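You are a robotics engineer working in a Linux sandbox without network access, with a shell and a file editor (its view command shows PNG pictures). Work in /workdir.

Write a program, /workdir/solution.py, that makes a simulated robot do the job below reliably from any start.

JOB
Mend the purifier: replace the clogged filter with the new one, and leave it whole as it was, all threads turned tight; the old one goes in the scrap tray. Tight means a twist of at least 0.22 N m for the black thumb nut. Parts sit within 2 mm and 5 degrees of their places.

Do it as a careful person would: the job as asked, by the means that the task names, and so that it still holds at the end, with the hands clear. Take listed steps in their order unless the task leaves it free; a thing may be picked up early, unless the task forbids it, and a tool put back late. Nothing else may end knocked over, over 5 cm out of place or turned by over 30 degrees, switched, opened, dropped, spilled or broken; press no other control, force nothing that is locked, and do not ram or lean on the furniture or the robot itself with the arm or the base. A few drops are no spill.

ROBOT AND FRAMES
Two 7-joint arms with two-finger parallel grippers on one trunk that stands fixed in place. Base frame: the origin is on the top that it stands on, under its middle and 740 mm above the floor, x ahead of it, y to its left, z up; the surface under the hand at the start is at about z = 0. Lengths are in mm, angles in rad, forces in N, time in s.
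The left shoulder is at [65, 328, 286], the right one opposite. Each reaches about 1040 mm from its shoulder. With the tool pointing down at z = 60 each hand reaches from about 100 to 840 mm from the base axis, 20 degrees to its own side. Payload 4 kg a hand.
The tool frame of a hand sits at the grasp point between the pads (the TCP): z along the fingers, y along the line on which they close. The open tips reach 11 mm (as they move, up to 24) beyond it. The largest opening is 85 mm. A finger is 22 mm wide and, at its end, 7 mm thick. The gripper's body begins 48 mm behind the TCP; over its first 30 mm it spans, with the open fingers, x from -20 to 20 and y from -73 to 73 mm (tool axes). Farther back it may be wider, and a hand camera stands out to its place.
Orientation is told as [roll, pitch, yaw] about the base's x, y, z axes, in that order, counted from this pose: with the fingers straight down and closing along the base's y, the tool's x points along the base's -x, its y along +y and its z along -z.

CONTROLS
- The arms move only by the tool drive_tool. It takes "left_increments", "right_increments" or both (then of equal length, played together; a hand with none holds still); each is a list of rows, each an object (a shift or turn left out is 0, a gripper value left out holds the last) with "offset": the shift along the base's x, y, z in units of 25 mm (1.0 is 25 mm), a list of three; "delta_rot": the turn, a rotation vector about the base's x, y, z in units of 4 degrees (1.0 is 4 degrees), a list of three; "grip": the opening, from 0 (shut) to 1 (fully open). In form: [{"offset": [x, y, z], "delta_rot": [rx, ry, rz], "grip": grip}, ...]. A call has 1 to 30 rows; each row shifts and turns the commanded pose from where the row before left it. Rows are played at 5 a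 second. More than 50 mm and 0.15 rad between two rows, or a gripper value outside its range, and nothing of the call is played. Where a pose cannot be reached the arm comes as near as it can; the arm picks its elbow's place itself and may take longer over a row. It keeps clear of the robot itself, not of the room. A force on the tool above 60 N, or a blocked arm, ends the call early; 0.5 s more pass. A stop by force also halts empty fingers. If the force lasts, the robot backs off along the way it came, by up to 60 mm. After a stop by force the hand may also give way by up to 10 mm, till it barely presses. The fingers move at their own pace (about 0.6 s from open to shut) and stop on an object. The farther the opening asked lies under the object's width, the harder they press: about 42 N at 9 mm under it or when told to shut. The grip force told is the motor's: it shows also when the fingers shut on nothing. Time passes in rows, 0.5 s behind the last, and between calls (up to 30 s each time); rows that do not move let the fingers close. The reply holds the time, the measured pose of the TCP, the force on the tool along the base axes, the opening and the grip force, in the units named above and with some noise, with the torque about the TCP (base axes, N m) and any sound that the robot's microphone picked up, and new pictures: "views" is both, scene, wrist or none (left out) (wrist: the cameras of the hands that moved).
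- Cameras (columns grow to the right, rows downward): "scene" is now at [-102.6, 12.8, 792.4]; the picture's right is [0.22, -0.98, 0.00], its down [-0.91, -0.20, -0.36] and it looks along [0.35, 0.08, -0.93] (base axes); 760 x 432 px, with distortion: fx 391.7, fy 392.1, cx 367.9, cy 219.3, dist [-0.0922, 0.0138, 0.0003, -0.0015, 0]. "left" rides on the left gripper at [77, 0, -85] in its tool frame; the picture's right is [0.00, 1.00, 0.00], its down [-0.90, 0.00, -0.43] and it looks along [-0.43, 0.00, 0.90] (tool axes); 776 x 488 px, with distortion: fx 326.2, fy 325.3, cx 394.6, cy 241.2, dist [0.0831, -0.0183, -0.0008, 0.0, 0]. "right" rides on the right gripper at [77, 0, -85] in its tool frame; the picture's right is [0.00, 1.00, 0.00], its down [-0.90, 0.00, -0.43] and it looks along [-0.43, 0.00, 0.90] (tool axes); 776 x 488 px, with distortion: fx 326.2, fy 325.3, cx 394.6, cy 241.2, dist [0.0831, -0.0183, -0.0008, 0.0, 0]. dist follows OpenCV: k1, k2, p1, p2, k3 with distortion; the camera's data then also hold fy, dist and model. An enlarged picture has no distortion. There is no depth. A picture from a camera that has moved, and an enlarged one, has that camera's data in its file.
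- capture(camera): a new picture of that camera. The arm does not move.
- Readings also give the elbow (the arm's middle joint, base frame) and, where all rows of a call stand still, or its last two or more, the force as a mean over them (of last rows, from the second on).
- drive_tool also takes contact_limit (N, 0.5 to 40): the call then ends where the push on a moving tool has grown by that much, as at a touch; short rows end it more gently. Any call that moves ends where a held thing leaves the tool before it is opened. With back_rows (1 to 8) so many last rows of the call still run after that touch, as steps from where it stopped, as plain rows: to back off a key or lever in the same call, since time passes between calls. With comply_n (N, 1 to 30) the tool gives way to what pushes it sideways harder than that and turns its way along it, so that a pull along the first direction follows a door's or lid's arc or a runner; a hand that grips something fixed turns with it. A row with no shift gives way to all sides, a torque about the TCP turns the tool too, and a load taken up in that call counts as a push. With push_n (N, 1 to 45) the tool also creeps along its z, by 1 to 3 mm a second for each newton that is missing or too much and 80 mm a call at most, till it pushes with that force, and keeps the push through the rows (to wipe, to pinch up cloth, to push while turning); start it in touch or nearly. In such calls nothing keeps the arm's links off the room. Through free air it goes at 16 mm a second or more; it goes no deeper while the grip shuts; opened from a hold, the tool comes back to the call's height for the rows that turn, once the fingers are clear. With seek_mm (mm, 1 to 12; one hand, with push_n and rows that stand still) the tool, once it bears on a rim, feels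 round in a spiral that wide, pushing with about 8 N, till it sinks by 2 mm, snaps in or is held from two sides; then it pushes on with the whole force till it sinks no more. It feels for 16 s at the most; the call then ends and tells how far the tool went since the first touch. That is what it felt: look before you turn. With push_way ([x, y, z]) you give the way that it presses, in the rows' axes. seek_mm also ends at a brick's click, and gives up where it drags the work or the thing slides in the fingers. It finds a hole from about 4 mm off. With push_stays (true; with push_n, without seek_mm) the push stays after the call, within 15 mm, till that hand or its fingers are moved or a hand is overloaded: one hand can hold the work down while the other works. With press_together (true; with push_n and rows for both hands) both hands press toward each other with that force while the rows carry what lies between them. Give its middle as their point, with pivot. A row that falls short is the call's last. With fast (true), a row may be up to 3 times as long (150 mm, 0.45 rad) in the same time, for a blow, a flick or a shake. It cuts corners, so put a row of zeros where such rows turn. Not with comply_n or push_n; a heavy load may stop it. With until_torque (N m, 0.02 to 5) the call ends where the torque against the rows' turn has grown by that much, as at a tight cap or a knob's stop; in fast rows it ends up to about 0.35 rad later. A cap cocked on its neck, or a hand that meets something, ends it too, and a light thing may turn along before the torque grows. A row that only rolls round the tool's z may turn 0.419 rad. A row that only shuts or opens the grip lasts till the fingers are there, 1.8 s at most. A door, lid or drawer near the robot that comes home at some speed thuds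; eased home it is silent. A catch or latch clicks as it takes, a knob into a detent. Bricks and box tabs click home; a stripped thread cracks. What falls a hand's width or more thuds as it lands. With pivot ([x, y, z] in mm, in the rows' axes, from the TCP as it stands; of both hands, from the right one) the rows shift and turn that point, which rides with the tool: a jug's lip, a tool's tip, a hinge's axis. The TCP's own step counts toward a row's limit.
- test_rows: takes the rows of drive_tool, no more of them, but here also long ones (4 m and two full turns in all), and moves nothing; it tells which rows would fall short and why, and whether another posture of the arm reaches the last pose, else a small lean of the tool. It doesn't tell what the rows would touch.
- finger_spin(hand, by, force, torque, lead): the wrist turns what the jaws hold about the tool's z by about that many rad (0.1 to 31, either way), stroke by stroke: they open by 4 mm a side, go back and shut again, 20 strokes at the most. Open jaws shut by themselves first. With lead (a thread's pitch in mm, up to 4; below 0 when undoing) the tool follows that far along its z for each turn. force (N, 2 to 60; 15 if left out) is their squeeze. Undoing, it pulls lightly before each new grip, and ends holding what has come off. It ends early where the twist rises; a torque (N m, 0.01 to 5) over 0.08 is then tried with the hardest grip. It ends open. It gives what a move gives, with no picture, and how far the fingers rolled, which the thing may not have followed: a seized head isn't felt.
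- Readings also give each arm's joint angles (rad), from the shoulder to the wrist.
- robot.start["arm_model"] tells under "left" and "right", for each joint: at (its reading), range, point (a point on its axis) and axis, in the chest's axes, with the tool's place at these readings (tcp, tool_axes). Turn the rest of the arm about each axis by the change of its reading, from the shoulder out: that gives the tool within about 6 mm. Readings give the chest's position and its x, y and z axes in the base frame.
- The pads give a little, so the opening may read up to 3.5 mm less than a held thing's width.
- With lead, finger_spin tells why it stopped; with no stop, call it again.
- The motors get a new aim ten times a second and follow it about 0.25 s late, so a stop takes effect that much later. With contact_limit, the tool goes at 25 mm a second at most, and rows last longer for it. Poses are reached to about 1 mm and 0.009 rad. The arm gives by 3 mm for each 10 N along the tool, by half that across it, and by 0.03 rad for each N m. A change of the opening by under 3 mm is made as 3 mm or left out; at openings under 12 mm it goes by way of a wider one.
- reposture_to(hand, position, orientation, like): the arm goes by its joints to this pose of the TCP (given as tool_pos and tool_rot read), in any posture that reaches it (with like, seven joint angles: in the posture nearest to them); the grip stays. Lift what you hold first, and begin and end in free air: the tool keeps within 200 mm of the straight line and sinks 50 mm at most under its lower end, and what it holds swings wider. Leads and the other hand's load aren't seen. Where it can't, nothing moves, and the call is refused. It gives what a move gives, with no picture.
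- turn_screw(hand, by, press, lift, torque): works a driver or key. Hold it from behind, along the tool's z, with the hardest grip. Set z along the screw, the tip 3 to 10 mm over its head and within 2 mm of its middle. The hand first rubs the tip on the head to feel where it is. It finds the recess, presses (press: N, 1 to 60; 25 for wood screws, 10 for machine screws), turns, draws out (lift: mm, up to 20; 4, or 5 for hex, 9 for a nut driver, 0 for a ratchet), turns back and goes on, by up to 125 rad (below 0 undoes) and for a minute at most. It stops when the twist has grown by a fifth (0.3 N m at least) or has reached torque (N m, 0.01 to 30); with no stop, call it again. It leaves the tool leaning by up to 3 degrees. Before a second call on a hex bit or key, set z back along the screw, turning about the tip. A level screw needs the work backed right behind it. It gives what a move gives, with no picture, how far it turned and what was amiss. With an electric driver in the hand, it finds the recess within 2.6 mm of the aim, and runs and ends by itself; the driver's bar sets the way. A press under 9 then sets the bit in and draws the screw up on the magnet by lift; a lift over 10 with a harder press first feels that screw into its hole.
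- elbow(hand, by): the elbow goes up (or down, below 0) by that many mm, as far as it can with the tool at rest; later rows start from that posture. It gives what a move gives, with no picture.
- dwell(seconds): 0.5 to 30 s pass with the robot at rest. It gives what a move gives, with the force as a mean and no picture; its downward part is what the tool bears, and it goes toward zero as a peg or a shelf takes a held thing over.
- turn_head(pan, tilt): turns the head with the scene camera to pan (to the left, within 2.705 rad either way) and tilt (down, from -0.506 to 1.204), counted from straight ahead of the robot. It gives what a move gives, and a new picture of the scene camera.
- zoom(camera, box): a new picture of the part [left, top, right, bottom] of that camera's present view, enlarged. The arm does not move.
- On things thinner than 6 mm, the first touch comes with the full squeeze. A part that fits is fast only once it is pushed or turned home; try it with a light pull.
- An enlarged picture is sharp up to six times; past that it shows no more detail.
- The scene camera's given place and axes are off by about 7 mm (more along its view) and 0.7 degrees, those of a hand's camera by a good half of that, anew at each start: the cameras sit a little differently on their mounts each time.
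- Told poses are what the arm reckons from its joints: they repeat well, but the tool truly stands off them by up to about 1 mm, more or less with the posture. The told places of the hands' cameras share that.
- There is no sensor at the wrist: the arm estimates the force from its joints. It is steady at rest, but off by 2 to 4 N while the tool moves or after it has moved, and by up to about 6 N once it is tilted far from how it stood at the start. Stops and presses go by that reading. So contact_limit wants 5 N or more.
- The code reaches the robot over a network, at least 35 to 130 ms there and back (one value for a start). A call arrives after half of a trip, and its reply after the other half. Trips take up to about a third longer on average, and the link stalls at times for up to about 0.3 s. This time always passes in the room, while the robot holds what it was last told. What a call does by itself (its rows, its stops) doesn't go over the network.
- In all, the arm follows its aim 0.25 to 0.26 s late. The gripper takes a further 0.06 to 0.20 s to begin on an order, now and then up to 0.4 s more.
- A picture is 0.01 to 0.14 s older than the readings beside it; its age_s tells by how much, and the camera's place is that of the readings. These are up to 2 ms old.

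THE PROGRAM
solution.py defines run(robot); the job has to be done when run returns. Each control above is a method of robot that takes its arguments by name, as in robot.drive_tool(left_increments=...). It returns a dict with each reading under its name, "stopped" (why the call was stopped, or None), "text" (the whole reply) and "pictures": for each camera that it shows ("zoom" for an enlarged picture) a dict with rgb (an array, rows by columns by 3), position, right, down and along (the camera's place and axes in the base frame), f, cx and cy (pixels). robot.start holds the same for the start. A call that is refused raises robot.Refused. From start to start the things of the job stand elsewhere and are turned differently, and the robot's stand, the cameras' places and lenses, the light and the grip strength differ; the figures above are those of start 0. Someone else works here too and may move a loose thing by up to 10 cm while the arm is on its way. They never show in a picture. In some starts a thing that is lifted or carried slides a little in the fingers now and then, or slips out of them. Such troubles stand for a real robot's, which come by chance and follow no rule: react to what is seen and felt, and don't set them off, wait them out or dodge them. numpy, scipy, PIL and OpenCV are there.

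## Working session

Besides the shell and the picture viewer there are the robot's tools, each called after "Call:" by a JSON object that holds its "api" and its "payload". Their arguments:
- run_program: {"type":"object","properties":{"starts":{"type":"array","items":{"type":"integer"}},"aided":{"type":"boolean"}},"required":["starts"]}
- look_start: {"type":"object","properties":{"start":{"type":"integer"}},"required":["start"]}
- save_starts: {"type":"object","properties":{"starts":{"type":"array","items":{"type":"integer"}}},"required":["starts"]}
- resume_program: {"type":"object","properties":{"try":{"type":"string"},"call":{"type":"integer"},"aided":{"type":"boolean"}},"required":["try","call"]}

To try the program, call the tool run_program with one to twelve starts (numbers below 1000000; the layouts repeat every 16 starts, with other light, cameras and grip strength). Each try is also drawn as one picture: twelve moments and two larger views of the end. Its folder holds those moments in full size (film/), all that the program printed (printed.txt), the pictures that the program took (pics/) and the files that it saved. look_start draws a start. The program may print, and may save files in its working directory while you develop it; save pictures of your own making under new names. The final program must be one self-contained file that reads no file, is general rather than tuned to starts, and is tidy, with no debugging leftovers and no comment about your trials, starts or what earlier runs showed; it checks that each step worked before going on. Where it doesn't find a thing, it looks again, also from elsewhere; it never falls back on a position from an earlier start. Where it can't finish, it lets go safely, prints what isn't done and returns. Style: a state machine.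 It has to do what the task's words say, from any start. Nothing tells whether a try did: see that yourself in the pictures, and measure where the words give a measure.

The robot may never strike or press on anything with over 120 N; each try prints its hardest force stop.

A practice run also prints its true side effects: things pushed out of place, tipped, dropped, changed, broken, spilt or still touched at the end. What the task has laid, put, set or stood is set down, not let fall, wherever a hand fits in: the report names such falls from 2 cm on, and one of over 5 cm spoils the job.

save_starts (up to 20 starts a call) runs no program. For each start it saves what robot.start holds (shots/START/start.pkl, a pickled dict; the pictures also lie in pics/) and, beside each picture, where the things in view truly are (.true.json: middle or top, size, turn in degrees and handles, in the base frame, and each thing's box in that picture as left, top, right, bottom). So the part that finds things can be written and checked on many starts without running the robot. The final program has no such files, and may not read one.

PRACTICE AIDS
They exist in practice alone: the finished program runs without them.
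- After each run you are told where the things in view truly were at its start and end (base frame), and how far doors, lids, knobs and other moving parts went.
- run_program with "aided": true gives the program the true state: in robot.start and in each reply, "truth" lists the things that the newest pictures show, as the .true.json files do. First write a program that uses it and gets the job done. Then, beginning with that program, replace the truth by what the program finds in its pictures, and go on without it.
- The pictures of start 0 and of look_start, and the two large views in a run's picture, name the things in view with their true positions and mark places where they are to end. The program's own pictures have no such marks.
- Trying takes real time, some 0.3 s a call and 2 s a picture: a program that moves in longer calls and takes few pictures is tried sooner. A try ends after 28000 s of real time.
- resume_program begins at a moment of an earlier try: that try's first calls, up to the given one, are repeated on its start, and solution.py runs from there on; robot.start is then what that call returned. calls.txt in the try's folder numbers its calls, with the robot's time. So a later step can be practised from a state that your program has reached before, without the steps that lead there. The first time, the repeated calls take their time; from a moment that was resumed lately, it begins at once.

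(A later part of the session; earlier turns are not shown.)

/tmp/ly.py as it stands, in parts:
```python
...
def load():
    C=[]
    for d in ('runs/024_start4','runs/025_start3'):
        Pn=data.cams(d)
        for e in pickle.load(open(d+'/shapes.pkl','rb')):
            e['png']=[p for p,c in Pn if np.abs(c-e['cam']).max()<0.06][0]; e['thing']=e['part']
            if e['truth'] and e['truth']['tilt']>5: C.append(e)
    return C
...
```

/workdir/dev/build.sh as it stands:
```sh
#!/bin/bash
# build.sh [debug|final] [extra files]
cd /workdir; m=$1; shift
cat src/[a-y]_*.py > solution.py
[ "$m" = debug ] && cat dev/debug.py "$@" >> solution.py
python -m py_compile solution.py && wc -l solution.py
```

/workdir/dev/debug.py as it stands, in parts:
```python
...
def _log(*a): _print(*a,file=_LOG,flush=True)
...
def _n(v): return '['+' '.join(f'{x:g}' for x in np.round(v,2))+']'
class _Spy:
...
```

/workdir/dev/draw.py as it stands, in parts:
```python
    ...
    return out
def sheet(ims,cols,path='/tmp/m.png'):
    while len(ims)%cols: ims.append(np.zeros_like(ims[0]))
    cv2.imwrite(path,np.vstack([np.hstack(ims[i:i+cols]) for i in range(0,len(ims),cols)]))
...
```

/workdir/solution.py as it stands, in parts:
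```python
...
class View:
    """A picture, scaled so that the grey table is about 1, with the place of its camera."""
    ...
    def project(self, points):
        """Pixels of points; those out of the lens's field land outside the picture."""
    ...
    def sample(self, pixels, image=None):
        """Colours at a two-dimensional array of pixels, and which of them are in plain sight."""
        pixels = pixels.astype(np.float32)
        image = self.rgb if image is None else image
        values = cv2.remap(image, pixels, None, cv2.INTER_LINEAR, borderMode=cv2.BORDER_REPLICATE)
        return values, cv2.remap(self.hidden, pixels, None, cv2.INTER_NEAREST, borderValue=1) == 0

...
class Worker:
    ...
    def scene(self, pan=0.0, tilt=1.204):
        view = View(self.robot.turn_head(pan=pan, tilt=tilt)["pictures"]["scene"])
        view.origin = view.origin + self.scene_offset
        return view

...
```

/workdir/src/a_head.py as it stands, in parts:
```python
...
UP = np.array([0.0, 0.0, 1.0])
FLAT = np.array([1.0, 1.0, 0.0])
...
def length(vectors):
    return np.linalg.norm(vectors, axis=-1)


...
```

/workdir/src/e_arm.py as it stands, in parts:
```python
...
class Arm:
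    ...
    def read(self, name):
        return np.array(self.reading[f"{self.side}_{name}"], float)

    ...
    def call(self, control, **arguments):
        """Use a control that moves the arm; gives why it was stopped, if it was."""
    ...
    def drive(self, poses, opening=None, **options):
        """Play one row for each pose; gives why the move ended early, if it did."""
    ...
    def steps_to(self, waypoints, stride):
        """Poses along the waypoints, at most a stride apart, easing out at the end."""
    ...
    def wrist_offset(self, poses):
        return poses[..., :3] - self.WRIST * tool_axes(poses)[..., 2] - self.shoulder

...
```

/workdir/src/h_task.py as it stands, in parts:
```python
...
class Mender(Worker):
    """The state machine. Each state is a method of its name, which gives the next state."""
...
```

```bash
cd /workdir; grep -E "^[0-9]+ t|=====" runs/023_start1/log.txt | sed -E 's/F \[[^]]*\] Mz [-0-9.]+ gap [0-9. ]+//' | grep -vE " [123] rows \[|dwell" | cut -c1-160 | head -70; grep -l "blocked" runs/*/log.txt
```

```text
===== survey
1 t2 drive_tool l 5 rows [424.7, 461.3, 400.8] [0.0, -0.002, 0.0] q [0.2, 0.2, 0.8, 1.4, -0.1, 1.6, -2.6]  
2 t10 reposture_to l position=[400.0, 329.9, 615.8] [399.6, 329.7, 615.4] [0.002, 0.499, -3.138] q [0.0, -0.1, 0.0, 1.1, 0.0, 1.7, -0.0]  
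5 t20 reposture_to r position=[400.0, -330.1, 615.8] [399.7, -330.5, 615.6] [0.0, 0.499, -3.14] q [0.0, -0.2, 0.0, 1.1, 0.0, 1.7, -0.0]  
7 turn_head {'pan': 0.0, 'tilt': 1.204} purhou:[182.0, 70.0]z0y-107 newfil:[86.0, 211.0]z0y-39 filgua:[182.0, 70.0]z34y-107 thunut:[182.0, 70.0]z90y-107
===== measure
9 t28 drive_tool r 19 rows [191.9, 56.6, 239.8] [0.0, 0.005, 2.688] q [0.8, 0.4, -0.6, 1.7, 0.3, 1.1, -1.9]  
12 t29 drive_tool r 4 rows [184.5, 72.5, 159.5] [0.0, -0.003, 3.021] q [0.8, 0.5, -0.7, 1.8, 0.4, 1.0, -1.8]  
15 t33 drive_tool r 14 rows [183.3, 73.5, 199.8] [0.0, -0.004, -1.627] q [0.6, 0.7, -1.2, 1.7, 0.7, 1.2, -0.4]  
18 t37 drive_tool r 18 rows [176.6, 72.0, 159.2] [0.005, 0.002, 0.536] q [0.5, 1.1, -1.6, 1.8, 1.1, 1.5, 1.4]  
21 t38 drive_tool r 4 rows [182.2, 63.6, 240.0] [0.004, 0.001, 0.864] q [0.5, 1.0, -1.7, 1.7, 1.0, 1.6, 1.8]  
===== undo_nut
24 t40 drive_tool r 4 rows [180.9, 69.6, 163.8] [0.004, 0.0, 0.937] q [0.5, 1.1, -1.6, 1.8, 1.1, 1.5, 1.8]  
28 t45 drive_tool r 9 rows contact_limit=10.0 [180.2, 68.5, 116.0] [0.003, 0.0, 0.935] q [0.5, 1.2, -1.6, 1.9, 1.2, 1.5, 1.7]  
30 t118 finger_spin r by=-25.0 force=25.0 lead=-1.25 [180.9, 69.2, 119.1] [0.0, 0.005, 1.979] q [0.5, 1.0, -1.4, 1.9, 1.0, 1.3, 2.9] -13.614 
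31 t188 finger_spin r by=-25.0 force=25.0 lead=-1.25 [180.9, 70.1, 121.9] [0.01, -0.007, 1.983] q [0.5, 0.9, -1.3, 1.8, 1.0, 1.2, 3.0] -12.566 
32 t256 finger_spin r by=-25.0 force=25.0 lead=-1.25 [180.9, 68.6, 129.8] [0.0, -0.002, 1.981] q [0.5, 0.9, -1.3, 1.8, 1.0, 1.2, 3.0] -12.566 STOP it has come o
36 t261 drive_tool r 11 rows [210.0, 204.2, 164.8] [0.004, -0.002, 0.744] q [0.8, 0.9, -1.0, 1.3, 0.8, 1.3, 2.1]  
37 t262 drive_tool r 4 rows [210.3, 203.9, 71.3] [0.0, 0.002, 0.744] q [0.8, 1.0, -0.9, 1.4, 0.9, 1.2, 2.0]  
38 t265 drive_tool r 14 rows contact_limit=7.0 [210.2, 204.1, 27.0] [0.0, 0.002, 0.744] q [0.8, 1.1, -0.9, 1.4, 0.9, 1.1, 2.0]  STOP stopped in row 14 (right ha
41 t268 drive_tool r 7 rows [210.1, 204.1, 165.1] [0.0, 0.002, 0.744] q [0.8, 0.9, -1.0, 1.3, 0.8, 1.3, 2.1]  
===== lift_guard
44 t270 drive_tool r 6 rows [180.7, 69.1, 164.9] [-0.002, -0.003, 0.555] q [0.6, 0.7, -1.1, 1.8, 0.7, 1.1, 1.8]  
46 t272 drive_tool r 4 rows [180.8, 69.1, 122.0] [-0.004, -0.002, 0.555] q [0.6, 0.7, -1.0, 1.9, 0.8, 1.0, 1.7]  
51 t278 drive_tool r 16 rows contact_limit=10.0 [180.5, 69.3, 66.0] [-0.004, -0.002, 0.555] q [0.7, 0.8, -0.9, 1.9, 0.9, 0.9, 1.6]  
53 t281 drive_tool r 5 rows [181.7, 69.4, 165.0] [-0.001, -0.003, 0.548] q [0.6, 0.7, -1.1, 1.8, 0.7, 1.1, 1.8]  
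55 t285 drive_tool r 11 rows [303.8, -177.5, 163.6] [-0.003, -0.002, -0.114] q [-0.3, 0.4, -1.1, 2.2, 0.4, 0.8, 2.0]  STOP stopped in row 11 (right hand): the a
57 t286 drive_tool r 5 rows [281.6, -47.6, 165.2] [0.003, -0.002, 0.218] q [0.2, 0.5, -1.1, 2.0, 0.6, 1.0, 1.9]  
58 t288 drive_tool r 4 rows [281.1, -47.8, 76.9] [0.003, 0.0, 0.216] q [0.3, 0.7, -0.8, 2.1, 0.8, 0.7, 1.7]  
59 t291 drive_tool r 14 rows contact_limit=7.0 [281.8, -48.4, 31.9] [0.0, 0.0, 0.216] q [0.4, 0.8, -0.7, 2.1, 0.9, 0.6, 1.6]  STOP stopped in row 14 (right hand
62 t294 drive_tool r 7 rows [282.0, -47.7, 165.5] [0.002, -0.002, 0.216] q [0.2, 0.5, -1.1, 2.0, 0.6, 1.0, 1.9]  
===== scrap_old_filter
66 t298 drive_tool r 15 rows [180.8, 69.8, 165.6] [0.002, -0.319, -1.55] q [1.1, 0.7, -0.5, 1.5, 0.3, 1.4, -0.0]  
68 t300 drive_tool r 4 rows [180.9, 67.4, 105.6] [0.002, -0.321, -1.546] q [1.1, 0.8, -0.4, 1.6, 0.4, 1.2, -0.0]  
71 t303 drive_tool r 12 rows contact_limit=10.0 [182.2, 69.6, 66.0] [0.002, -0.319, -1.548] q [1.1, 0.8, -0.4, 1.6, 0.4, 1.1, -0.1]  
73 t307 drive_tool r 5 rows [181.6, 70.1, 165.6] [0.0, -0.319, -1.547] q [1.1, 0.7, -0.5, 1.5, 0.3, 1.4, 0.0]  
75 t309 drive_tool r 9 rows [162.4, -163.1, 165.5] [0.004, -0.321, -1.74] q [0.8, 0.2, -0.5, 2.2, 0.2, 1.0, 0.1]  
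80 t312 drive_tool r 5 rows [151.7, -154.8, 91.1] [0.004, -0.323, -1.674] q [0.9, 0.4, -0.4, 2.3, 0.3, 0.8, -0.1]  
83 t317 drive_tool r 16 rows contact_limit=7.0 [152.1, -156.1, 36.7] [0.003, -0.321, -1.674] q [1.0, 0.6, -0.3, 2.4, 0.5, 0.6, -0.2]  STOP stopped in row 15 (ri
86 t320 drive_tool r 7 rows [151.4, -156.4, 165.3] [-0.005, -0.32, -1.67] q [0.8, 0.2, -0.5, 2.2, 0.2, 1.0, 0.1]  
===== fit_new_filter
89 t323 drive_tool r 13 rows [98.7, 195.6, 165.1] [0.002, 0.0, -0.293] q [1.1, 0.8, -0.8, 1.4, 0.6, 1.2, 0.9]  
95 t330 drive_tool r 12 rows [84.5, 210.6, 165.0] [-0.005, -0.18, 1.088] q [1.7, 0.6, 0.2, 1.6, -0.0, 0.8, 2.7]  
97 t332 drive_tool r 6 rows [85.0, 210.9, 72.0] [-0.005, -0.18, 1.086] q [1.7, 0.7, 0.2, 1.7, -0.1, 0.6, 2.7]  
102 t337 drive_tool r 12 rows contact_limit=10.0 [85.6, 210.5, 32.5] [-0.005, -0.18, 1.086] q [1.7, 0.8, 0.2, 1.7, -0.1, 0.5, 2.7]  
104 t340 drive_tool r 7 rows [85.8, 210.5, 165.6] [-0.003, -0.182, 1.086] q [1.7, 0.6, 0.2, 1.6, -0.1, 0.8, 2.7]  
106 t343 drive_tool r 11 rows [182.2, 69.3, 165.3] [-0.007, -0.178, -0.154] q [1.9, 0.5, 0.7, 1.9, -0.1, 0.9, 1.8]  
111 t351 drive_tool r 23 rows contact_limit=7.0 [182.3, 69.2, 68.7] [-0.007, -0.178, -0.152] q [1.8, 0.6, 0.5, 2.0, -0.2, 0.6, 1.9]  STOP stopped in row 22 (rig
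115 t354 drive_tool r 5 rows [181.6, 69.6, 165.8] [0.005, -0.176, -0.155] q [1.9, 0.5, 0.6, 1.9, -0.1, 0.9, 1.8]  
===== fit_guard
118 t357 drive_tool r 11 rows [281.3, -47.4, 165.3] [0.004, -0.002, -1.394] q [1.6, 0.4, 0.9, 2.0, -0.4, 0.9, 1.3]  
120 t359 drive_tool r 5 rows [281.5, -47.1, 87.7] [0.004, -0.003, -1.396] q [1.5, 0.6, 0.8, 2.1, -0.6, 0.7, 1.5]  
124 t364 drive_tool r 15 rows contact_limit=10.0 [282.4, -47.1, 32.6] [0.004, -0.002, -1.394] q [1.4, 0.7, 0.6, 2.2, -0.8, 0.5, 1.6]  
126 t368 drive_tool r 7 rows [282.7, -46.4, 165.2] [0.002, -0.002, -1.394] q [1.6, 0.4, 0.9, 2.0, -0.4, 0.9, 1.3]  
128 t369 drive_tool r 6 rows [181.1, 70.5, 164.6] [0.005, -0.005, -1.328] q [1.9, 0.5, 0.9, 1.8, -0.5, 1.0, 1.0]  
131 t375 drive_tool r 23 rows contact_limit=7.0 [181.6, 70.7, 66.6] [0.003, -0.004, -1.328] q [1.8, 0.7, 0.7, 1.9, -0.6, 0.8, 1.2]  STOP stopped in row 23 (righ
134 t379 drive_tool r 5 rows [182.1, 70.4, 164.9] [0.003, -0.004, -1.328] q [1.9, 0.5, 0.9, 1.8, -0.5, 1.0, 1.0]  
===== fit_nut
137 t380 drive_tool r 5 rows [211.1, 204.1, 164.4] [0.002, 0.005, -1.522] q [1.7, 0.8, 0.8, 1.3, -0.6, 1.2, 0.8]  
139 t383 drive_tool r 7 rows [211.2, 203.2, 49.6] [0.003, 0.004, -1.522] q [1.7, 0.9, 0.7, 1.5, -0.7, 1.0, 0.8]  
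146 t389 drive_tool r 9 rows contact_limit=10.0 [211.5, 204.6, 26.6] [0.003, 0.005, -1.522] q [1.7, 1.0, 0.7, 1.5, -0.7, 1.0, 0.9]  
148 t392 drive_tool r 7 rows [211.5, 204.6, 165.8] [0.003, 0.005, -1.522] q [1.7, 0.8, 0.8, 1.3, -0.6, 1.2, 0.7]  
150 t393 drive_tool r 5 rows [182.0, 70.0, 165.3] [-0.004, 0.004, -1.457] q [1.9, 0.5, 0.9, 1.8, -0.5, 1.0, 0.9]  
153 t397 drive_tool r 10 rows contact_limit=7.0 [181.4, 69.6, 124.0] [-0.007, 0.002, -1.458] q [1.8, 0.6, 0.8, 1.9, -0.6, 0.9, 1.0]  STOP stopped in row 9 (righ
===== tighten
155 t458 finger_spin r by=25.0 force=20.0 lead=1.25 torque=0.25 [182.9, 72.5, 121.8] [0.011, 0.014, -2.503] q [1.3, 0.5, 0.0, 1.9, 0.0, 0.8, -0.6] 13.614 
156 t521 finger_spin r by=25.0 force=20.0 lead=1.25 torque=0.25 [183.8, 71.8, 118.8] [0.002, 0.002, 0.984] q [1.7, 0.6, 0.6, 1.9, -0.4, 0.8, -3.0] 15.359 
157 t574 finger_spin r by=25.0 force=20.0 lead=1.25 torque=0.25 [182.7, 72.4, 117.5] [0.005, -0.005, 2.534] q [1.4, 0.5, 0.2, 1.9, -0.1, 0.8, -1.8] 8.744 STOP t
164 t580 drive_tool r 9 rows contact_limit=10.0 [182.7, 72.1, 118.2] [0.0, 0.002, 2.602] q [1.4, 0.5, 0.1, 1.9, -0.1, 0.8, -1.7]  
167 t585 drive_tool r 3 rows push_n=10.0 [182.9, 72.0, 118.8] [0.0, 0.002, 2.526] q [1.4, 0.5, 0.2, 1.9, -0.1, 0.8, -1.8]  
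runs/023_start1/log.txt
runs/032_start1/log.txt
runs/032_start3/log.txt
runs/033_start1/log.txt
```

```bash
cd /workdir; cat dev/data.py | head -50; for s in $(seq 0 15); do ls -d runs/*_start$s | tail -3 | tr '\n' ' '; echo; done; ls runs/023_start1/pics | head -5; cat runs/023_start1/pics/*scene.json | head -c 700
```

```text
# builds a list of cases: picture, thing, search centre, truth
import glob,pickle,json,numpy as np
NAMES={'purifier housing':'blue purifier housing','scrap tray':'scrap tray','thumb nut':'black thumb nut','filter guard':'steel filter guard','clogged filter':'clogged filter','new filter':'new filter'}
def cams(d):
    out=[]
    for j in sorted(glob.glob(d+'/pics/*.json')):
        if j.endswith('.true.json') or 'zoom' in j: continue
        out.append((j[:-5]+'.png',np.array(json.load(open(j))['position'])))
    return out
def cases(pattern):
    C=[]
    for f in sorted(glob.glob(pattern+'/finds.pkl')):
        d=f[:-10]; P=cams(d)
        for e in pickle.load(open(f,'rb')):
            m=[(abs(int(p.split('/')[-1][:3])-e['n']),p) for p,c in P if np.abs(c-e['cam']).max()<0.06]
            if not m: continue
            e['png']=min(m)[1]; C.append(e)
    return C
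if __name__=='__main__':
    C=cases('runs/021_*')+cases('runs/023_*')
    from collections import Counter
    print(Counter((e['thing'],'scene' in e['png'],e.get('held',False),e['truth'] is not None) for e in C))
    print({k:v for k,v in C[5].items() if k!='hidden'})
    print(open(glob.glob('shots/0/pics/*scene.true.json')[0]).read()[:900])
runs/028_start0 runs/031_start0 runs/032_start0 
runs/023_start1 runs/032_start1 runs/033_start1 
runs/023_start2 runs/032_start2 
runs/025_start3 runs/026_start3 runs/032_start3 
runs/023_start4 runs/024_start4 
runs/023_start5 
runs/014_start6 runs/016_start6 runs/021_start6 
runs/012_start7 runs/021_start7 runs/022_start7 
runs/023_start8 
runs/023_start9 
runs/012_start10 runs/021_start10 runs/023_start10 
runs/012_start11 runs/023_start11 
runs/016_start12 
runs/012_start13 runs/016_start13 runs/023_start13 
runs/012_start14 runs/021_start14 runs/023_start14 
runs/023_start15 runs/029_start15 runs/030_start15 
000_left.json
000_left.png
000_right.json
000_right.png
000_scene.json
{"position": [-104.2, 17.0, 785.5], "right": [0.2916, -0.9565, 0.0], "down": [-0.9009, -0.2747, -0.3361], "along": [0.3215, 0.098, -0.9418], "f": 360.7, "cx": 367.9, "cy": 219.3, "fy": 361.0, "dist": [-0.0922, 0.0138, 0.0003, -0.0015, 0], "model": "radial", "age_s": 0.034}{"position": [-99.2, 0.1, 787.1], "right": [0.0011, -1.0, 0.0], "down": [-0.9322, -0.001, -0.3619], "along": [0.3619, 0.0004, -0.9322], "f": 360.7, "cx": 367.9, "cy": 219.3, "fy": 361.0, "dist": [-0.0922, 0.0138, 0.0003, -0.0015, 0], "model": "radial", "age_s": 0.042}
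```

```bash
cd /workdir; cat > /tmp/w.py <<'EOF'
import sys,glob,json; sys.path.insert(0,'/workdir')
from solution import *
tiles=[]
for s in range(16):
    d=[x for x in sorted(glob.glob(f'runs/*_start{s}')) if len(glob.glob(x+'/pics/*scene.png'))>1 and x.split('/')[1][:3] in('016','021','023','032')][-1]
    p=sorted(glob.glob(d+'/pics/*scene.png'))[1]
    pic=json.load(open(p[:-4]+'.json')); pic['rgb']=cv2.imread(p)[...,::-1]
    v=View(pic)
    xs=np.arange(800,-200,-4.); ys=np.arange(720,-720,-4.)
    g=np.stack(np.meshgrid(xs,ys,[0.],indexing='ij'),-1)[:,:,0]
    im=np.clip(v.sample(v.project(g))[0]*150,0,255).astype(np.uint8).copy()
    for y in (-500,-400,400,500): im[::6,int((720-y)/4)]=(255,255,0)
    for x in (500,600): im[int((800-x)/4),::6]=(0,255,255)
    cv2.putText(im,str(s),(5,240),0,0.7,(255,0,0),2); tiles.append(im)
cv2.imwrite('/tmp/m.png',np.vstack([np.hstack(tiles[i:i+4]) for i in range(0,16,4)])[...,::-1])
EOF
dev/build.sh final; python /tmp/w.py
```

```text
1588 solution.py
```

View /tmp/m.png

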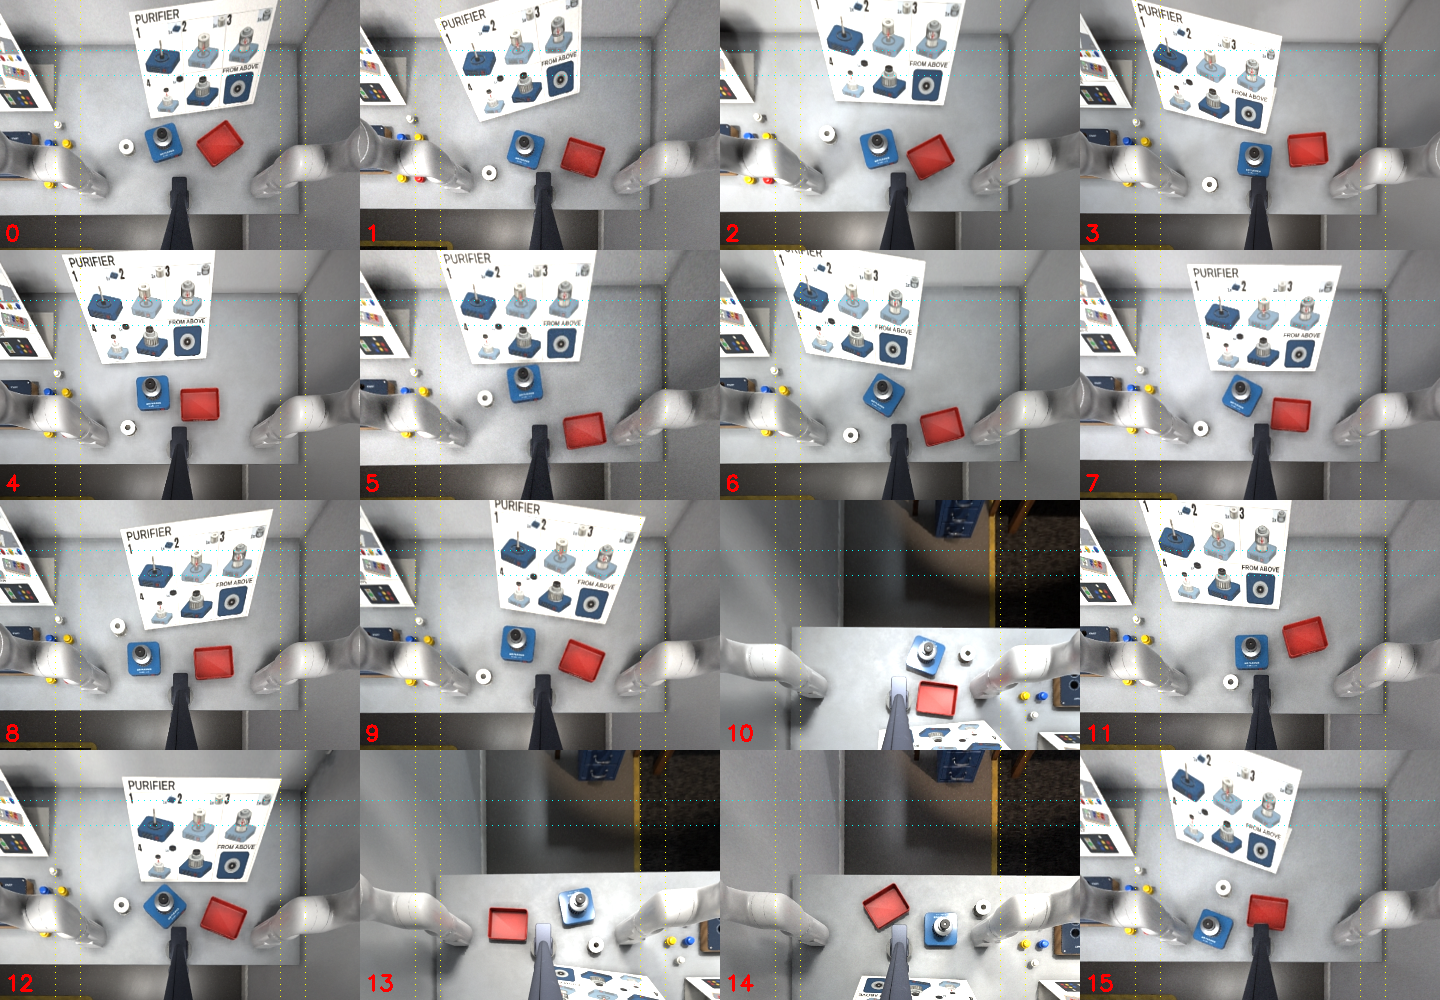

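```bash
cd /workdir; cat > /tmp/x.py <<'EOF'

def run(robot):
    m=_M[0]=Mender(_Spy(robot)); arm=m.arms[1]; r=m.robot
    def swing():
        w=arm.wrist_offset(arm.pose)*FLAT; side=np.cross(UP,w)/length(w)
        return -arm.sign*(arm.read('elbow')-arm.shoulder)@side
    def q(tag): _log('ROW',tag,_n(np.round(arm.pose,1)),'swing %.0f'%swing(),'E',arm.read('elbow').round(),arm.read('joint angles').round(2))
    def up(by=300):
        t=arm.reading['time_s']; s=arm.call('elbow',hand='right',by=by); q('elbow %d %.1fs %s'%(by,arm.reading['time_s']-t,s))
    q('start'); up(); up(-20); up(-20); up(); up(-5); up()
    for p in ([182,70,165,2.5,0],[182,70,165,-0.5,0],[280,-120,165,-0.5,0],[280,-120,165,1.5,0],[86,211,165,1.0,0],[280,-120,165,0.0,0],[182,70,165,-2.5,0],[150,-150,165,0.3,0.35],[150,-150,40,0.3,0.35][:0] or [182,70,165,0.3,0]):
        P=arm.steps_to([np.array(p,float)],28.)
        for i in range(0,len(P),4):
            s=arm.drive(P[i:i+4]); q('  chunk '+str(s or ''))
            if swing()>60: up()
        up()
EOF
dev/build.sh debug /tmp/x.py
```

```text
1672 solution.py
```

Call:
{"api": "resume_program", "payload": {"try": "032_start1", "call": 175, "aided": true}}

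```text
start 1: the program ran to its end; ended at 580 s after 68 calls; force stops 0; side effects: none; picture: runs/034_start1/film.png
truly, at the start (base frame, mm): blue purifier housing middle [182.0, 70.0, 51.0], turned -107.0 degrees; new filter middle [86.0, 211.0, 20.0], turned -39.0 degrees; steel filter guard middle [182.0, 70.0, 62.0], turned -107.0 degrees; black thumb nut middle [182.0, 70.0, 99.0], turned -107.0 degrees; clogged filter middle [182.0, 70.0, 54.0], turned -107.0 degrees; scrap top [151.0, -155.0, 4.0], turned -107.0 degrees; leaflet middle [453.0, 84.0, 133.0], turned -74.0 degrees; small white push button middle [303.0, 530.0, 18.0], turned -90.0 degrees; yellow push button middle [228.0, 495.0, 18.0], turned -90.0 degrees; leaflet middle [466.0, 770.0, 133.0], turned -90.0 degrees; scrap tray middle [151.0, -155.0, 18.0], turned -107.0 degrees; red push button middle [68.0, 495.0, 18.0], turned -90.0 degrees
truly, at the end (base frame, mm): blue purifier housing middle [182.0, 70.0, 51.0], turned -106.0 degrees; new filter middle [182.0, 71.0, 54.0], turned -54.0 degrees; steel filter guard middle [304.0, -183.0, 28.0], turned -119.0 degrees; black thumb nut middle [206.0, 202.0, 9.0], turned -94.0 degrees; clogged filter middle [153.0, -154.0, 24.0], turned 35.0 degrees; scrap top [151.0, -155.0, 4.0], turned -107.0 degrees; scrap tray middle [151.0, -155.0, 18.0], turned -107.0 degrees; leaflet middle [453.0, 84.0, 133.0], turned -74.0 degrees
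```

```bash
cd /workdir; grep -E "ROW|REFUS" runs/034_start1/log.txt | cut -c5-200
```

```text
start [180.8 69.8 165 0.9 0] swing 274 E [ 400. -154.  461.] [ 0.51  1.16 -1.7   1.79  1.14  1.6   1.68]
elbow 300 3.5s None [180.8 69.9 164.9 0.9 0] swing 45 E [ 153. -177.  667.] [ 1.06  0.44 -0.3   1.81  0.16  0.91  2.58]
elbow -20 1.6s None [180.9 69.9 165 0.9 0] swing 104 E [ 212. -187.  651.] [ 0.78  0.53 -0.71  1.8   0.41  0.97  2.35]
elbow -20 1.3s None [181.1 69.8 165 0.9 0] swing 145 E [ 254. -191.  632.] [ 0.65  0.61 -0.95  1.8   0.57  1.03  2.19]
elbow 300 2.1s None [180.9 69.8 165 0.9 0] swing 37 E [ 146. -175.  667.] [ 1.09  0.44 -0.25  1.81  0.13  0.91  2.61]
elbow -5 0.8s None [181 69.8 165 0.9 0] swing 37 E [ 146. -175.  667.] [ 1.09  0.44 -0.25  1.81  0.13  0.91  2.61]
elbow 300 0.9s None [180.9 69.8 165 0.9 0] swing 37 E [ 146. -175.  667.] [ 1.09  0.44 -0.25  1.81  0.13  0.91  2.61]
  chunk  [181.1 69.8 164.9 1.3 0] swing 61 E [ 169. -181.  664.] [ 0.97  0.46 -0.42  1.81  0.23  0.92  2.99]
elbow 300 0.9s None [181.2 69.9 165.1 1.3 0] swing 61 E [ 169. -181.  664.] [ 0.97  0.46 -0.42  1.81  0.23  0.92  2.99]
  chunk  [181.7 69.7 165.5 1.8 -0] swing 164 E [ 273. -193.  622.] [ 0.6   0.66 -1.04  1.8   0.65  1.07  3.05]
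elbow 300 0.9s None [181.6 69.6 165.1 1.8 -0] swing 165 E [ 274. -193.  622.] [ 0.6   0.66 -1.04  1.8   0.65  1.07  3.06]
  chunk  [182.4 69.8 165.8 2.3 -0] swing 277 E [ 405. -151.  447.] [ 0.51  1.19 -1.74  1.79  1.16  1.64  3.06]
elbow 300 0.9s None [182.3 69.7 164.8 2.3 0] swing 277 E [ 405. -150.  447.] [ 0.52  1.19 -1.74  1.79  1.17  1.64  3.05]
  chunk  [180.2 68.2 164.1 2.4 0] swing 261 E [405. -92. 323.] [ 0.64  1.49 -2.09  1.81  1.36  2.05  3.06]
elbow 300 0.8s None [180.8 68.5 164.5 2.4 0] swing 261 E [405. -92. 324.] [ 0.64  1.49 -2.09  1.8   1.36  2.05  3.06]
elbow 300 0.9s None [180.8 68.5 164.5 2.4 0] swing 261 E [405. -92. 324.] [ 0.64  1.49 -2.09  1.8   1.36  2.05  3.06]
  chunk  [180.6 69 164.9 2 0] swing 279 E [ 410. -136.  416.] [ 0.54  1.27 -1.82  1.8   1.22  1.74  2.69]
elbow 300 2.1s None [180.4 69 165 2 0] swing 204 E [ 315. -190.  590.] [ 0.53  0.78 -1.24  1.8   0.8   1.18  3.06]
  chunk  [180.8 68.3 164.6 1.5 0] swing 192 E [ 302. -192.  601.] [ 0.55  0.74 -1.18  1.8   0.75  1.14  2.63]
elbow 300 1.9s None [180.5 68.3 164.6 1.5 0] swing 93 E [ 200. -187.  656.] [ 0.83  0.5  -0.64  1.81  0.36  0.95  3.  ]
  chunk  [180.1 68.7 164.7 1 0] swing 82 E [ 189. -185.  659.] [ 0.88  0.49 -0.56  1.81  0.32  0.94  2.55]
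elbow 300 1.2s None [180.5 68.6 164.7 1 0] swing 55 E [ 163. -180.  665.] [ 1.    0.45 -0.38  1.82  0.21  0.92  2.66]
  chunk  [180.5 68.8 164.8 0.5 0] swing 42 E [ 150. -177.  667.] [ 1.07  0.44 -0.28  1.82  0.15  0.91  2.24]
  chunk  [180 68.9 164.6 0 0] swing 24 E [ 133. -172.  669.] [ 1.17  0.43 -0.14  1.82  0.07  0.9   1.83]
  chunk  [180.9 68.7 164.7 -0.4 0] swing 11 E [ 121. -169.  670.] [ 1.24  0.42 -0.04  1.82  0.02  0.91  1.4 ]
  chunk  [180.1 68.9 164.8 -0.6 0] swing 8 E [ 118. -168.  670.] [ 1.26  0.42 -0.02  1.82  0.    0.9   1.3 ]
elbow 300 0.8s None [180.3 68.8 164.8 -0.6 0] swing 8 E [ 118. -168.  670.] [ 1.26  0.42 -0.02  1.82  0.    0.9   1.3 ]
  chunk  [229.1 -27.1 164.3 -0.6 0] swing 4 E [ 122. -228.  689.] [ 1.07  0.29  0.02  2.04 -0.02  0.82  1.54]
  chunk  [274.2 -115 164.9 -0.6 0] swing 1 E [ 120. -271.  698.] [ 0.84  0.2   0.07  2.16 -0.03  0.78  1.82]
  chunk  [277.8 -121.7 164.7 -0.6 0] swing 1 E [ 121. -273.  698.] [ 0.82  0.2   0.07  2.17 -0.02  0.78  1.85]
elbow 300 0.9s None [277.7 -121.6 164.7 -0.6 0] swing -0 E [ 120. -273.  698.] [ 0.82  0.2   0.07  2.17 -0.02  0.78  1.84]
  chunk  [278.2 -121.7 164.8 -0.1 0] swing 7 E [ 125. -278.  698.] [ 0.74  0.2  -0.02  2.17  0.    0.78  2.28]
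  chunk  [278.3 -121.9 164.7 0.4 0] swing 10 E [ 126. -281.  698.] [ 0.7   0.2  -0.06  2.17  0.02  0.78  2.74]
  chunk  [278.5 -121.6 164.7 0.8 0] swing 43 E [ 150. -303.  696.] [ 0.36  0.23 -0.47  2.16  0.15  0.78  3.06]
  chunk  [279 -121.5 165.1 1.3 -0] swing 153 E [ 240. -370.  664.] [-0.17  0.47 -1.23  2.14  0.57  0.91  3.06]
elbow 300 0.9s None [278.5 -121.7 164.7 1.3 0] swing 152 E [ 240. -369.  664.] [-0.16  0.47 -1.22  2.14  0.56  0.91  3.06]
  chunk  [278.7 -121.2 165.3 1.4 0] swing 181 E [ 267. -383.  648.] [-0.2   0.55 -1.34  2.14  0.66  0.97  3.06]
elbow 300 0.8s None [278.6 -121.2 165.2 1.4 0] swing 182 E [ 268. -383.  648.] [-0.2   0.55 -1.34  2.14  0.66  0.98  3.06]
elbow 300 0.9s None [278.7 -121.3 165.3 1.4 0] swing 181 E [ 267. -383.  648.] [-0.2   0.55 -1.34  2.14  0.66  0.97  3.06]
  chunk  [222.1 -27.2 164.5 1.3 0] swing 187 E [ 295. -287.  633.] [ 0.22  0.62 -1.26  2.02  0.7   1.03  2.6 ]
elbow 300 1.9s None [222.3 -27.5 164.5 1.3 0] swing 86 E [ 193. -263.  679.] [ 0.51  0.37 -0.73  2.03  0.33  0.85  3.  ]
  chunk  [166.2 67.5 165.1 1.2 0] swing 102 E [ 204. -186.  654.] [ 0.82  0.52 -0.71  1.82  0.4   0.96  2.6 ]
elbow 300 1.8s None [166.8 67 164.7 1.2 0] swing 35 E [ 138. -177.  670.] [ 1.13  0.42 -0.24  1.84  0.13  0.9   2.87]
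  chunk  [111 161.7 165.1 1 0] swing 33 E [ 117. -106.  637.] [ 1.35  0.58 -0.19  1.54  0.13  1.03  2.58]
  chunk  [83 208.6 164.4 0.9 0] swing 29 E [100. -70. 614.] [ 1.44  0.68 -0.15  1.37  0.11  1.11  2.47]
elbow 300 0.9s None [83.3 208.5 164.5 0.9 0] swing 29 E [100. -71. 615.] [ 1.44  0.68 -0.15  1.37  0.11  1.11  2.47]
  chunk  [139.5 114 165.1 0.6 -0] swing 17 E [ 111. -141.  658.] [ 1.33  0.48 -0.08  1.71  0.05  0.94  2.35]
  chunk  [195 19.9 164.7 0.4 -0] swing 9 E [ 118. -204.  683.] [ 1.18  0.34 -0.03  1.96  0.01  0.84  2.29]
  chunk  [250.6 -74.9 164.6 0.1 0] swing -2 E [ 115. -253.  696.] [ 1.    0.22  0.1   2.13 -0.04  0.79  2.33]
  chunk  [278.2 -121.8 164.2 -0.1 0] swing -5 E [ 116. -270.  699.] [ 0.89  0.19  0.15  2.17 -0.04  0.78  2.37]
elbow 300 0.8s None [278 -121.5 164.2 -0.1 0] swing -5 E [ 116. -270.  699.] [ 0.89  0.19  0.15  2.17 -0.04  0.78  2.36]
  chunk  [259.5 -85.4 164.2 -0.5 -0] swing -13 E [ 110. -248.  696.] [ 1.08  0.22  0.23  2.13 -0.06  0.79  1.78]
  chunk  [240.4 -49.5 164.7 -1 -0] swing -18 E [ 103. -229.  692.] [ 1.22  0.26  0.27  2.09 -0.09  0.81  1.23]
  chunk  [221.8 -13.3 165 -1.5 0] swing -32 E [  89. -204.  686.] [ 1.39  0.31  0.37  2.03 -0.15  0.83  0.71]
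  chunk  [202.9 22.1 164.4 -2 -0] swing -44 E [  74. -179.  678.] [ 1.52  0.36  0.44  1.95 -0.2   0.87  0.2 ]
  chunk  [183.5 58.8 164.6 -2.5 -0] swing -65 E [  49. -150.  666.] [ 1.66  0.43  0.56  1.87 -0.29  0.92 -0.28]
  chunk  [179.1 67.5 164.6 -2.6 0] swing -69 E [  44. -144.  663.] [ 1.69  0.45  0.58  1.85 -0.3   0.93 -0.4 ]
elbow 300 1.3s None [179.6 67.1 164.8 -2.6 0] swing -39 E [  72. -156.  669.] [ 1.53  0.42  0.36  1.84 -0.18  0.91 -0.52]
  chunk  [173.7 29.3 164.5 -2.1 0.1] swing -18 E [  80. -203.  686.] [ 1.46  0.31  0.24  2.01 -0.09  0.77 -0.11]
  chunk  [168.6 -9.5 164.9 -1.6 0.1] swing -0 E [  90. -251.  698.] [ 1.28  0.2   0.1   2.17 -0.12  0.66  0.46]
  chunk  [162.5 -47.6 164.6 -1.1 0.2] swing 7 E [  94. -283.  703.] [ 1.05  0.14 -0.01  2.27 -0.26  0.66  1.19]
  chunk  [157.1 -86.7 165.2 -0.6 0.2] swing 8 E [ 100. -292.  703.] [ 0.86  0.13 -0.05  2.3  -0.34  0.78  1.88]
  chunk  [152.1 -124.7 164.9 -0.1 0.3] swing 5 E [ 111. -284.  701.] [ 0.81  0.16 -0.01  2.28 -0.29  0.92  2.39]
  chunk  [146.9 -153.4 164.6 0.2 0.3] swing 8 E [ 122. -276.  698.] [ 0.78  0.2  -0.06  2.26 -0.19  1.    2.66]
elbow 300 0.8s None [147 -153.3 164.6 0.2 0.3] swing 8 E [ 123. -276.  698.] [ 0.78  0.2  -0.06  2.26 -0.19  1.    2.66]
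  chunk  [163.5 -43.1 164.5 0.2 0.2] swing 14 E [ 128. -231.  689.] [ 1.02  0.29 -0.1   2.06 -0.12  0.93  2.35]
  chunk  [178 58.9 164.7 0.2 0] swing 17 E [ 127. -176.  672.] [ 1.19  0.41 -0.1   1.84  0.03  0.9   2.08]
  chunk  [179.2 66.6 165.1 0.2 0] swing 17 E [ 125. -172.  670.] [ 1.21  0.42 -0.09  1.83  0.05  0.91  2.05]
elbow 300 0.9s None [179.1 66.5 165.1 0.2 0] swing 17 E [ 125. -172.  670.] [ 1.21  0.42 -0.09  1.83  0.05  0.9   2.05]
```

```bash
cd /workdir; ls runs/032_start1/pics | tr '\n' ' ' | head -c 900; echo; sed -n '/===== run_nut_down/,$p' runs/032_start3/log.txt | grep -v "push_n" | cut -c1-200 | head -60
```

```text
000_left.json 000_left.png 000_right.json 000_right.png 000_scene.json 000_scene.png 009_scene.json 009_scene.png 013_right.json 013_right.png 017_right.json 017_right.png 021_right.json 021_right.png 024_right.json 024_right.png 028_right.json 028_right.png 032_right.json 032_right.png 067_right.json 067_right.png 070_right.json 070_right.png 075_right.json 075_right.png 078_right.json 078_right.png 081_right.json 081_right.png 086_right.json 086_right.png 090_right.json 090_right.png 093_right.json 093_right.png 096_right.json 096_right.png 099_right.json 099_right.png 110_right.json 110_right.png 116_right.json 116_right.png 120_right.json 120_right.png 122_right.json 122_right.png 129_right.json 129_right.png 133_right.json 133_right.png 138_right.json 138_right.png 139_right.json 139_right.png 143_scene.json 143_scene.png 146_right.json 146_right.png 149_right.json 149_right.png 153
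===== run_nut_down ['new filter', 'filter guard', 'thumb nut']
194   test ok
195 t466 drive_ r 6r [159.1 14.9 164.7] [-0.01 -0 -1.5] F [0.1 -0.3 1.2] Mz 0.1 gap 56.1 q7 0.1   
196 capt H[159 16]z0y-97 F[160 16]z34y91 G[160 16]z34y-133 N[159 16]z98y-160 O[203 -193]z4y-108 T[203 -193]z0y-84
   FIND purifier housing r16 [159 15.3 0] yaw 84 tilt 0 sup 0.82 n1 err [0 -0.7 0] 0.2s
   RES observe 0.2
197 t467 drive_ r 1r [159.4 14.3 145.3] [-0.01 -0 -1.5] F [-1.1 -1.7 0.9] Mz 0.09 gap 56.1 q7 0.0   
198 t468 drive_ r 1r [159.4 15.4 145.1] [-0.01 -0 -1.5] F [-1.2 -2.2 0] Mz 0.07 gap 56.1 q7 0.0   
199 t470 drive_ r 10r contact_limit=10.0 [159.3 15.2 118.9] [-0.01 -0 -1.5] F [-1.3 -0.4 0.9] Mz 0.15 gap 56.1 q7 0.0   
200 t471 drive_ r 1r [159.4 15.3 119.2] [-0.01 -0 -1.5] F [-1.2 -0.2 0.8] Mz 0.15 gap 56.1 q7 0.0   
201 t523 finger r by=12.5 lead=1.25 force=12.0 torque=0.07 [159.1 16.1 117.6] [0 -0.01 1.71] F [-1.5 -1.2 -0.6] Mz 0.12 gap 51.7 q7 -2.5 12.497  
202 t524 drive_ r 1r [159.2 15.3 119] [0 -0 1.71] F [-2.4 -0.3 -0.7] Mz 0.13 gap 51.7 q7 -2.5   
203 t596 finger r by=12.5 lead=1.25 force=12.0 torque=0.07 [159.1 15.5 117] [0.01 -0.01 -2.49] F [-0.6 -0.8 -0.5] Mz -0.03 gap 51.7 q7 -0.7 11.519 STOP the twist at the wrist rose to the torque asked 
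204 t597 drive_ r 3r [158.8 15.8 164.7] [0 -0 -2.49] F [-0.6 0.6 -0.4] Mz -0.05 gap 51.7 q7 -0.7   
205 capt H[159 17]z0y-97 F[160 17]z34y92 G[160 17]z34y-133 N[159 17]z93y-97 O[203 -193]z4y-108 T[203 -193]z0y-84
   FIND purifier housing r16 [159.7 15.4 0] yaw 84 tilt 0 sup 1.00 n1 err [0.7 -1.6 0] 0.2s
   RES observe 0.72
   RES nut_height 91.65
===== tighten ['new filter', 'filter guard', 'thumb nut']
206   test ok
207 t600 drive_ r 8r [159.4 15.9 165] [0 -0 -1.7] F [-0.9 -1.4 -0.7] Mz 0.11 gap 56.8 q7 0.0   
208 capt H[159 17]z0y-97 F[160 17]z34y92 G[160 17]z34y-133 N[159 17]z93y-97 O[203 -193]z4y-108 T[203 -193]z0y-84
   FIND purifier housing r16 [159.4 16 0] yaw 84 tilt 0 sup 0.85 n1 err [0.4 -1 0] 0.3s
   RES observe 0.71
209 t601 drive_ r 1r [159.9 15.5 144.5] [0 -0 -1.7] F [-1.5 0.2 -1.1] Mz 0.04 gap 56.8 q7 0.0   
210 t602 drive_ r 1r [158.6 16.6 144.9] [0 -0 -1.7] F [-1.4 -0.1 -1] Mz 0.12 gap 56.8 q7 0.0   
211 t603 drive_ r 1r [159.9 16.7 145.8] [0 -0 -1.7] F [-1.1 0.2 -1.9] Mz 0.12 gap 56.8 q7 0.0   
212 t603 drive_ r 1r [159.8 15.7 144.9] [0 -0 -1.7] F [-1.5 0.5 -2.3] Mz 0.26 gap 56.8 q7 0.0   
213 t606 drive_ r 10r contact_limit=10.0 [158.9 15.6 119] [0 -0 -1.7] F [-0.7 0.4 -0.4] Mz 0.21 gap 56.8 q7 -0.0   
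214 t607 drive_ r 1r [159 15.6 119.2] [0 -0 -1.7] F [-0.7 0 -0.1] Mz 0.22 gap 36.0 q7 -0.0   
230 t623 drive_ r 1r [159 15.6 120] [0 0 -2.4] F [-0.9 -1.5 -0.1] Mz 0.19 gap 56.1 q7 -0.6   
231 t625 drive_ r 7r [159.9 16.1 119] [-0 0 -1.7] F [-1.7 0.1 -0.9] Mz 0.07 gap 56.1 q7 -0.0   
232 t625 drive_ r 1r [159.9 16 118.9] [-0 0 -1.7] F [-1.7 0 -1] Mz 0.05 gap 56.1 q7 -0.0   
233 t626 drive_ r 1r [159.9 16.1 118.9] [-0 0 -1.7] F [-1.7 0 -1] Mz 0.07 gap 56.1 q7 -0.0   
234 t627 drive_ r 1r [158.8 16.3 118.8] [-0 0 -1.7] F [-1.4 0.3 -0.8] Mz 0.07 gap 56.1 q7 -0.0   
235 t628 drive_ r 1r [159.4 16 119.2] [-0 0 -1.7] F [-1.6 0.2 -1] Mz 0.11 gap 35.7 q7 -0.0   
251 t644 drive_ r 1r [158.8 15.8 120] [-0 0 -2.4] F [-1.5 -0.3 -0.8] Mz 0.1 gap 56.4 q7 -0.6   
252 t646 drive_ r 7r [159.8 15.9 118.9] [0 0 -1.7] F [-1.7 -0.2 -0.1] Mz -0.02 gap 56.4 q7 -0.0   
253 t647 drive_ r 1r [159.3 15.9 119.1] [0 -0 -1.7] F [-3.9 -1.2 -0.2] Mz -0.02 gap 35.4 q7 -0.0   
269 t663 drive_ r 1r [159.5 15.7 120.2] [-0 0 -2.4] F [-2.4 1.6 -0.5] Mz 0.05 gap 56.1 q7 -0.6   
270 t665 drive_ r 7r [159.7 16.3 119.6] [0 -0 -1.7] F [-2.3 0.7 -0.3] Mz 0.19 gap 56.1 q7 -0.0   
271 t666 drive_ r 1r [159.2 16.5 119.6] [0 -0 -1.7] F [-5.1 1.3 -0.5] Mz 0.14 gap 36.0 q7 -0.0   
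287 t682 drive_ r 1r [160 16.2 121.5] [0 -0 -2.4] F [-2.2 -0.3 0.3] Mz 0.1 gap 56.1 q7 -0.6   
288 t684 drive_ r 7r [158.8 16.3 119.2] [0 0 -1.7] F [-2.2 0.6 1.2] Mz 0.09 gap 55.8 q7 -0.0   
289 t684 drive_ r 1r [158.8 16.5 119.5] [0 0 -1.7] F [-2.3 0.4 1.3] Mz 0.09 gap 55.8 q7 -0.0   
290 t685 drive_ r 1r [160.1 16.5 119.5] [0 0 -1.7] F [-2.7 0.3 1.1] Mz 0.09 gap 56.1 q7 -0.0   
291 t686 drive_ r 1r [159.2 15.2 118.4] [0 0 -1.7] F [-2.1 -0.6 1.3] Mz 0.14 gap 55.8 q7 -0.0   
PRINT Setback while trying to turn the thumb nut tight: the nut still turns easily
===== recover ['new filter', 'filter guard', 'thumb nut']
292 t687 drive_ r 1r [159.2 15.2 118.4] [0 0 -1.7] F [-2.2 -0.4 1.1] Mz 0.14 gap 67.7 q7 -0.0   
293 t688 drive_ r 3r [159.7 15.2 165.7] [0 0 -1.7] F [-1.2 1.5 -0.1] Mz 0.01 gap 67.7 q7 0.0   
===== run_nut_down ['new filter', 'filter guard', 'thumb nut']
294   test ok
295 t689 drive_ r 1r [159.7 16.6 165] [0 0 -1.7] F [-0.8 1.2 0.1] Mz 0.02 gap 56.1 q7 0.0   
296 capt H[159 17]z0y-97 F[160 17]z34y92 G[160 17]z34y-133 N[159 17]z92y105 O[203 -193]z4y-108 T[203 -193]z0y-84
   FIND purifier housing r16 [158.9 15.9 0] yaw 83 tilt 0 sup 0.85 n1 err [-0.1 -1.1 0] 0.4s
   RES observe 0.48
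297 t690 drive_ r 1r [158.5 16.3 144.8] [0 0 -1.7] F [-1.3 0.5 0.6] Mz 0.19 gap 55.8 q7 -0.0   
298 t691 drive_ r 1r [158.7 16.4 145.3] [0 0 -1.7] F [-1.3 0.7 0.8] Mz 0.19 gap 55.8 q7 -0.0   
299 t694 drive_ r 10r contact_limit=10.0 [159.1 15.9 119.2] [0 0 -1.7] F [-1 -0.5 1.1] Mz 0.06 gap 55.8 q7 -0.0   
```

```bash
cd /workdir; cat dev/rerun.py dev/draw.py
```

```text
import sys; sys.path.insert(0,'/workdir/dev')
from draw import *
def entry(run,n,thing=None):
    return [e for e in data.cases(run) if e['n']==n and (thing is None or e['thing'].startswith(thing))][0]
def vw(e):
    v=View(loadpic(e['png']),None if 'scene' in e['png'] else e['mount']); v.hidden=np.unpackbits(e['hidden'])[:v.hidden.size].reshape(v.hidden.shape).copy(); return v
def cols(view,part,place):
    rim = cv2.convexHull(traced(view, part, place)[1].astype(np.float32))[:, 0]; middle = rim.mean(0)
    return view.colour(middle + np.multiply.outer([0.55, 0.7, 0.8], rim - middle)).round(2), view.colour(middle + np.multiply.outer([1.3, 1.6], rim - middle)).round(2)
import sys; sys.path.insert(0,'/workdir/dev')
from cand import *
def crop(e,v,items,half=None,size=300,at=None,label=''):
    im=cv2.imread(e['png']); th=items[0][0]
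    at=items[0][1].position if at is None else at
    c=v.project(at); half=half or max(25,v.scale(at)*(110 if th.tint else th.radius*2.2))
    k=size/2/half; M=np.array([[k,0,size/2-k*c[0]],[0,k,size/2-k*c[1]]])
    out=cv2.warpAffine(im,M,(size,size),flags=cv2.INTER_CUBIC); out=np.clip(out*1.25,0,255).astype(np.uint8)
    for th,p,col in items:
        _,px,_,seen=traced(v,th,p)
        for q in px[seen]: cv2.circle(out,tuple((M@[*q,1]).round().astype(int).tolist()),1,col,-1)
    cv2.putText(out,e['png'][5:].replace('pics/','').replace('start','')[:-4]+' '+label,(2,12),0,0.42,(0,255,0),1)
    return out
def sheet(ims,cols,path='/tmp/m.png'):
    while len(ims)%cols: ims.append(np.zeros_like(ims[0]))
    cv2.imwrite(path,np.vstack([np.hstack(ims[i:i+cols]) for i in range(0,len(ims),cols)]))
def P(c): return Place(*c[:4])
```

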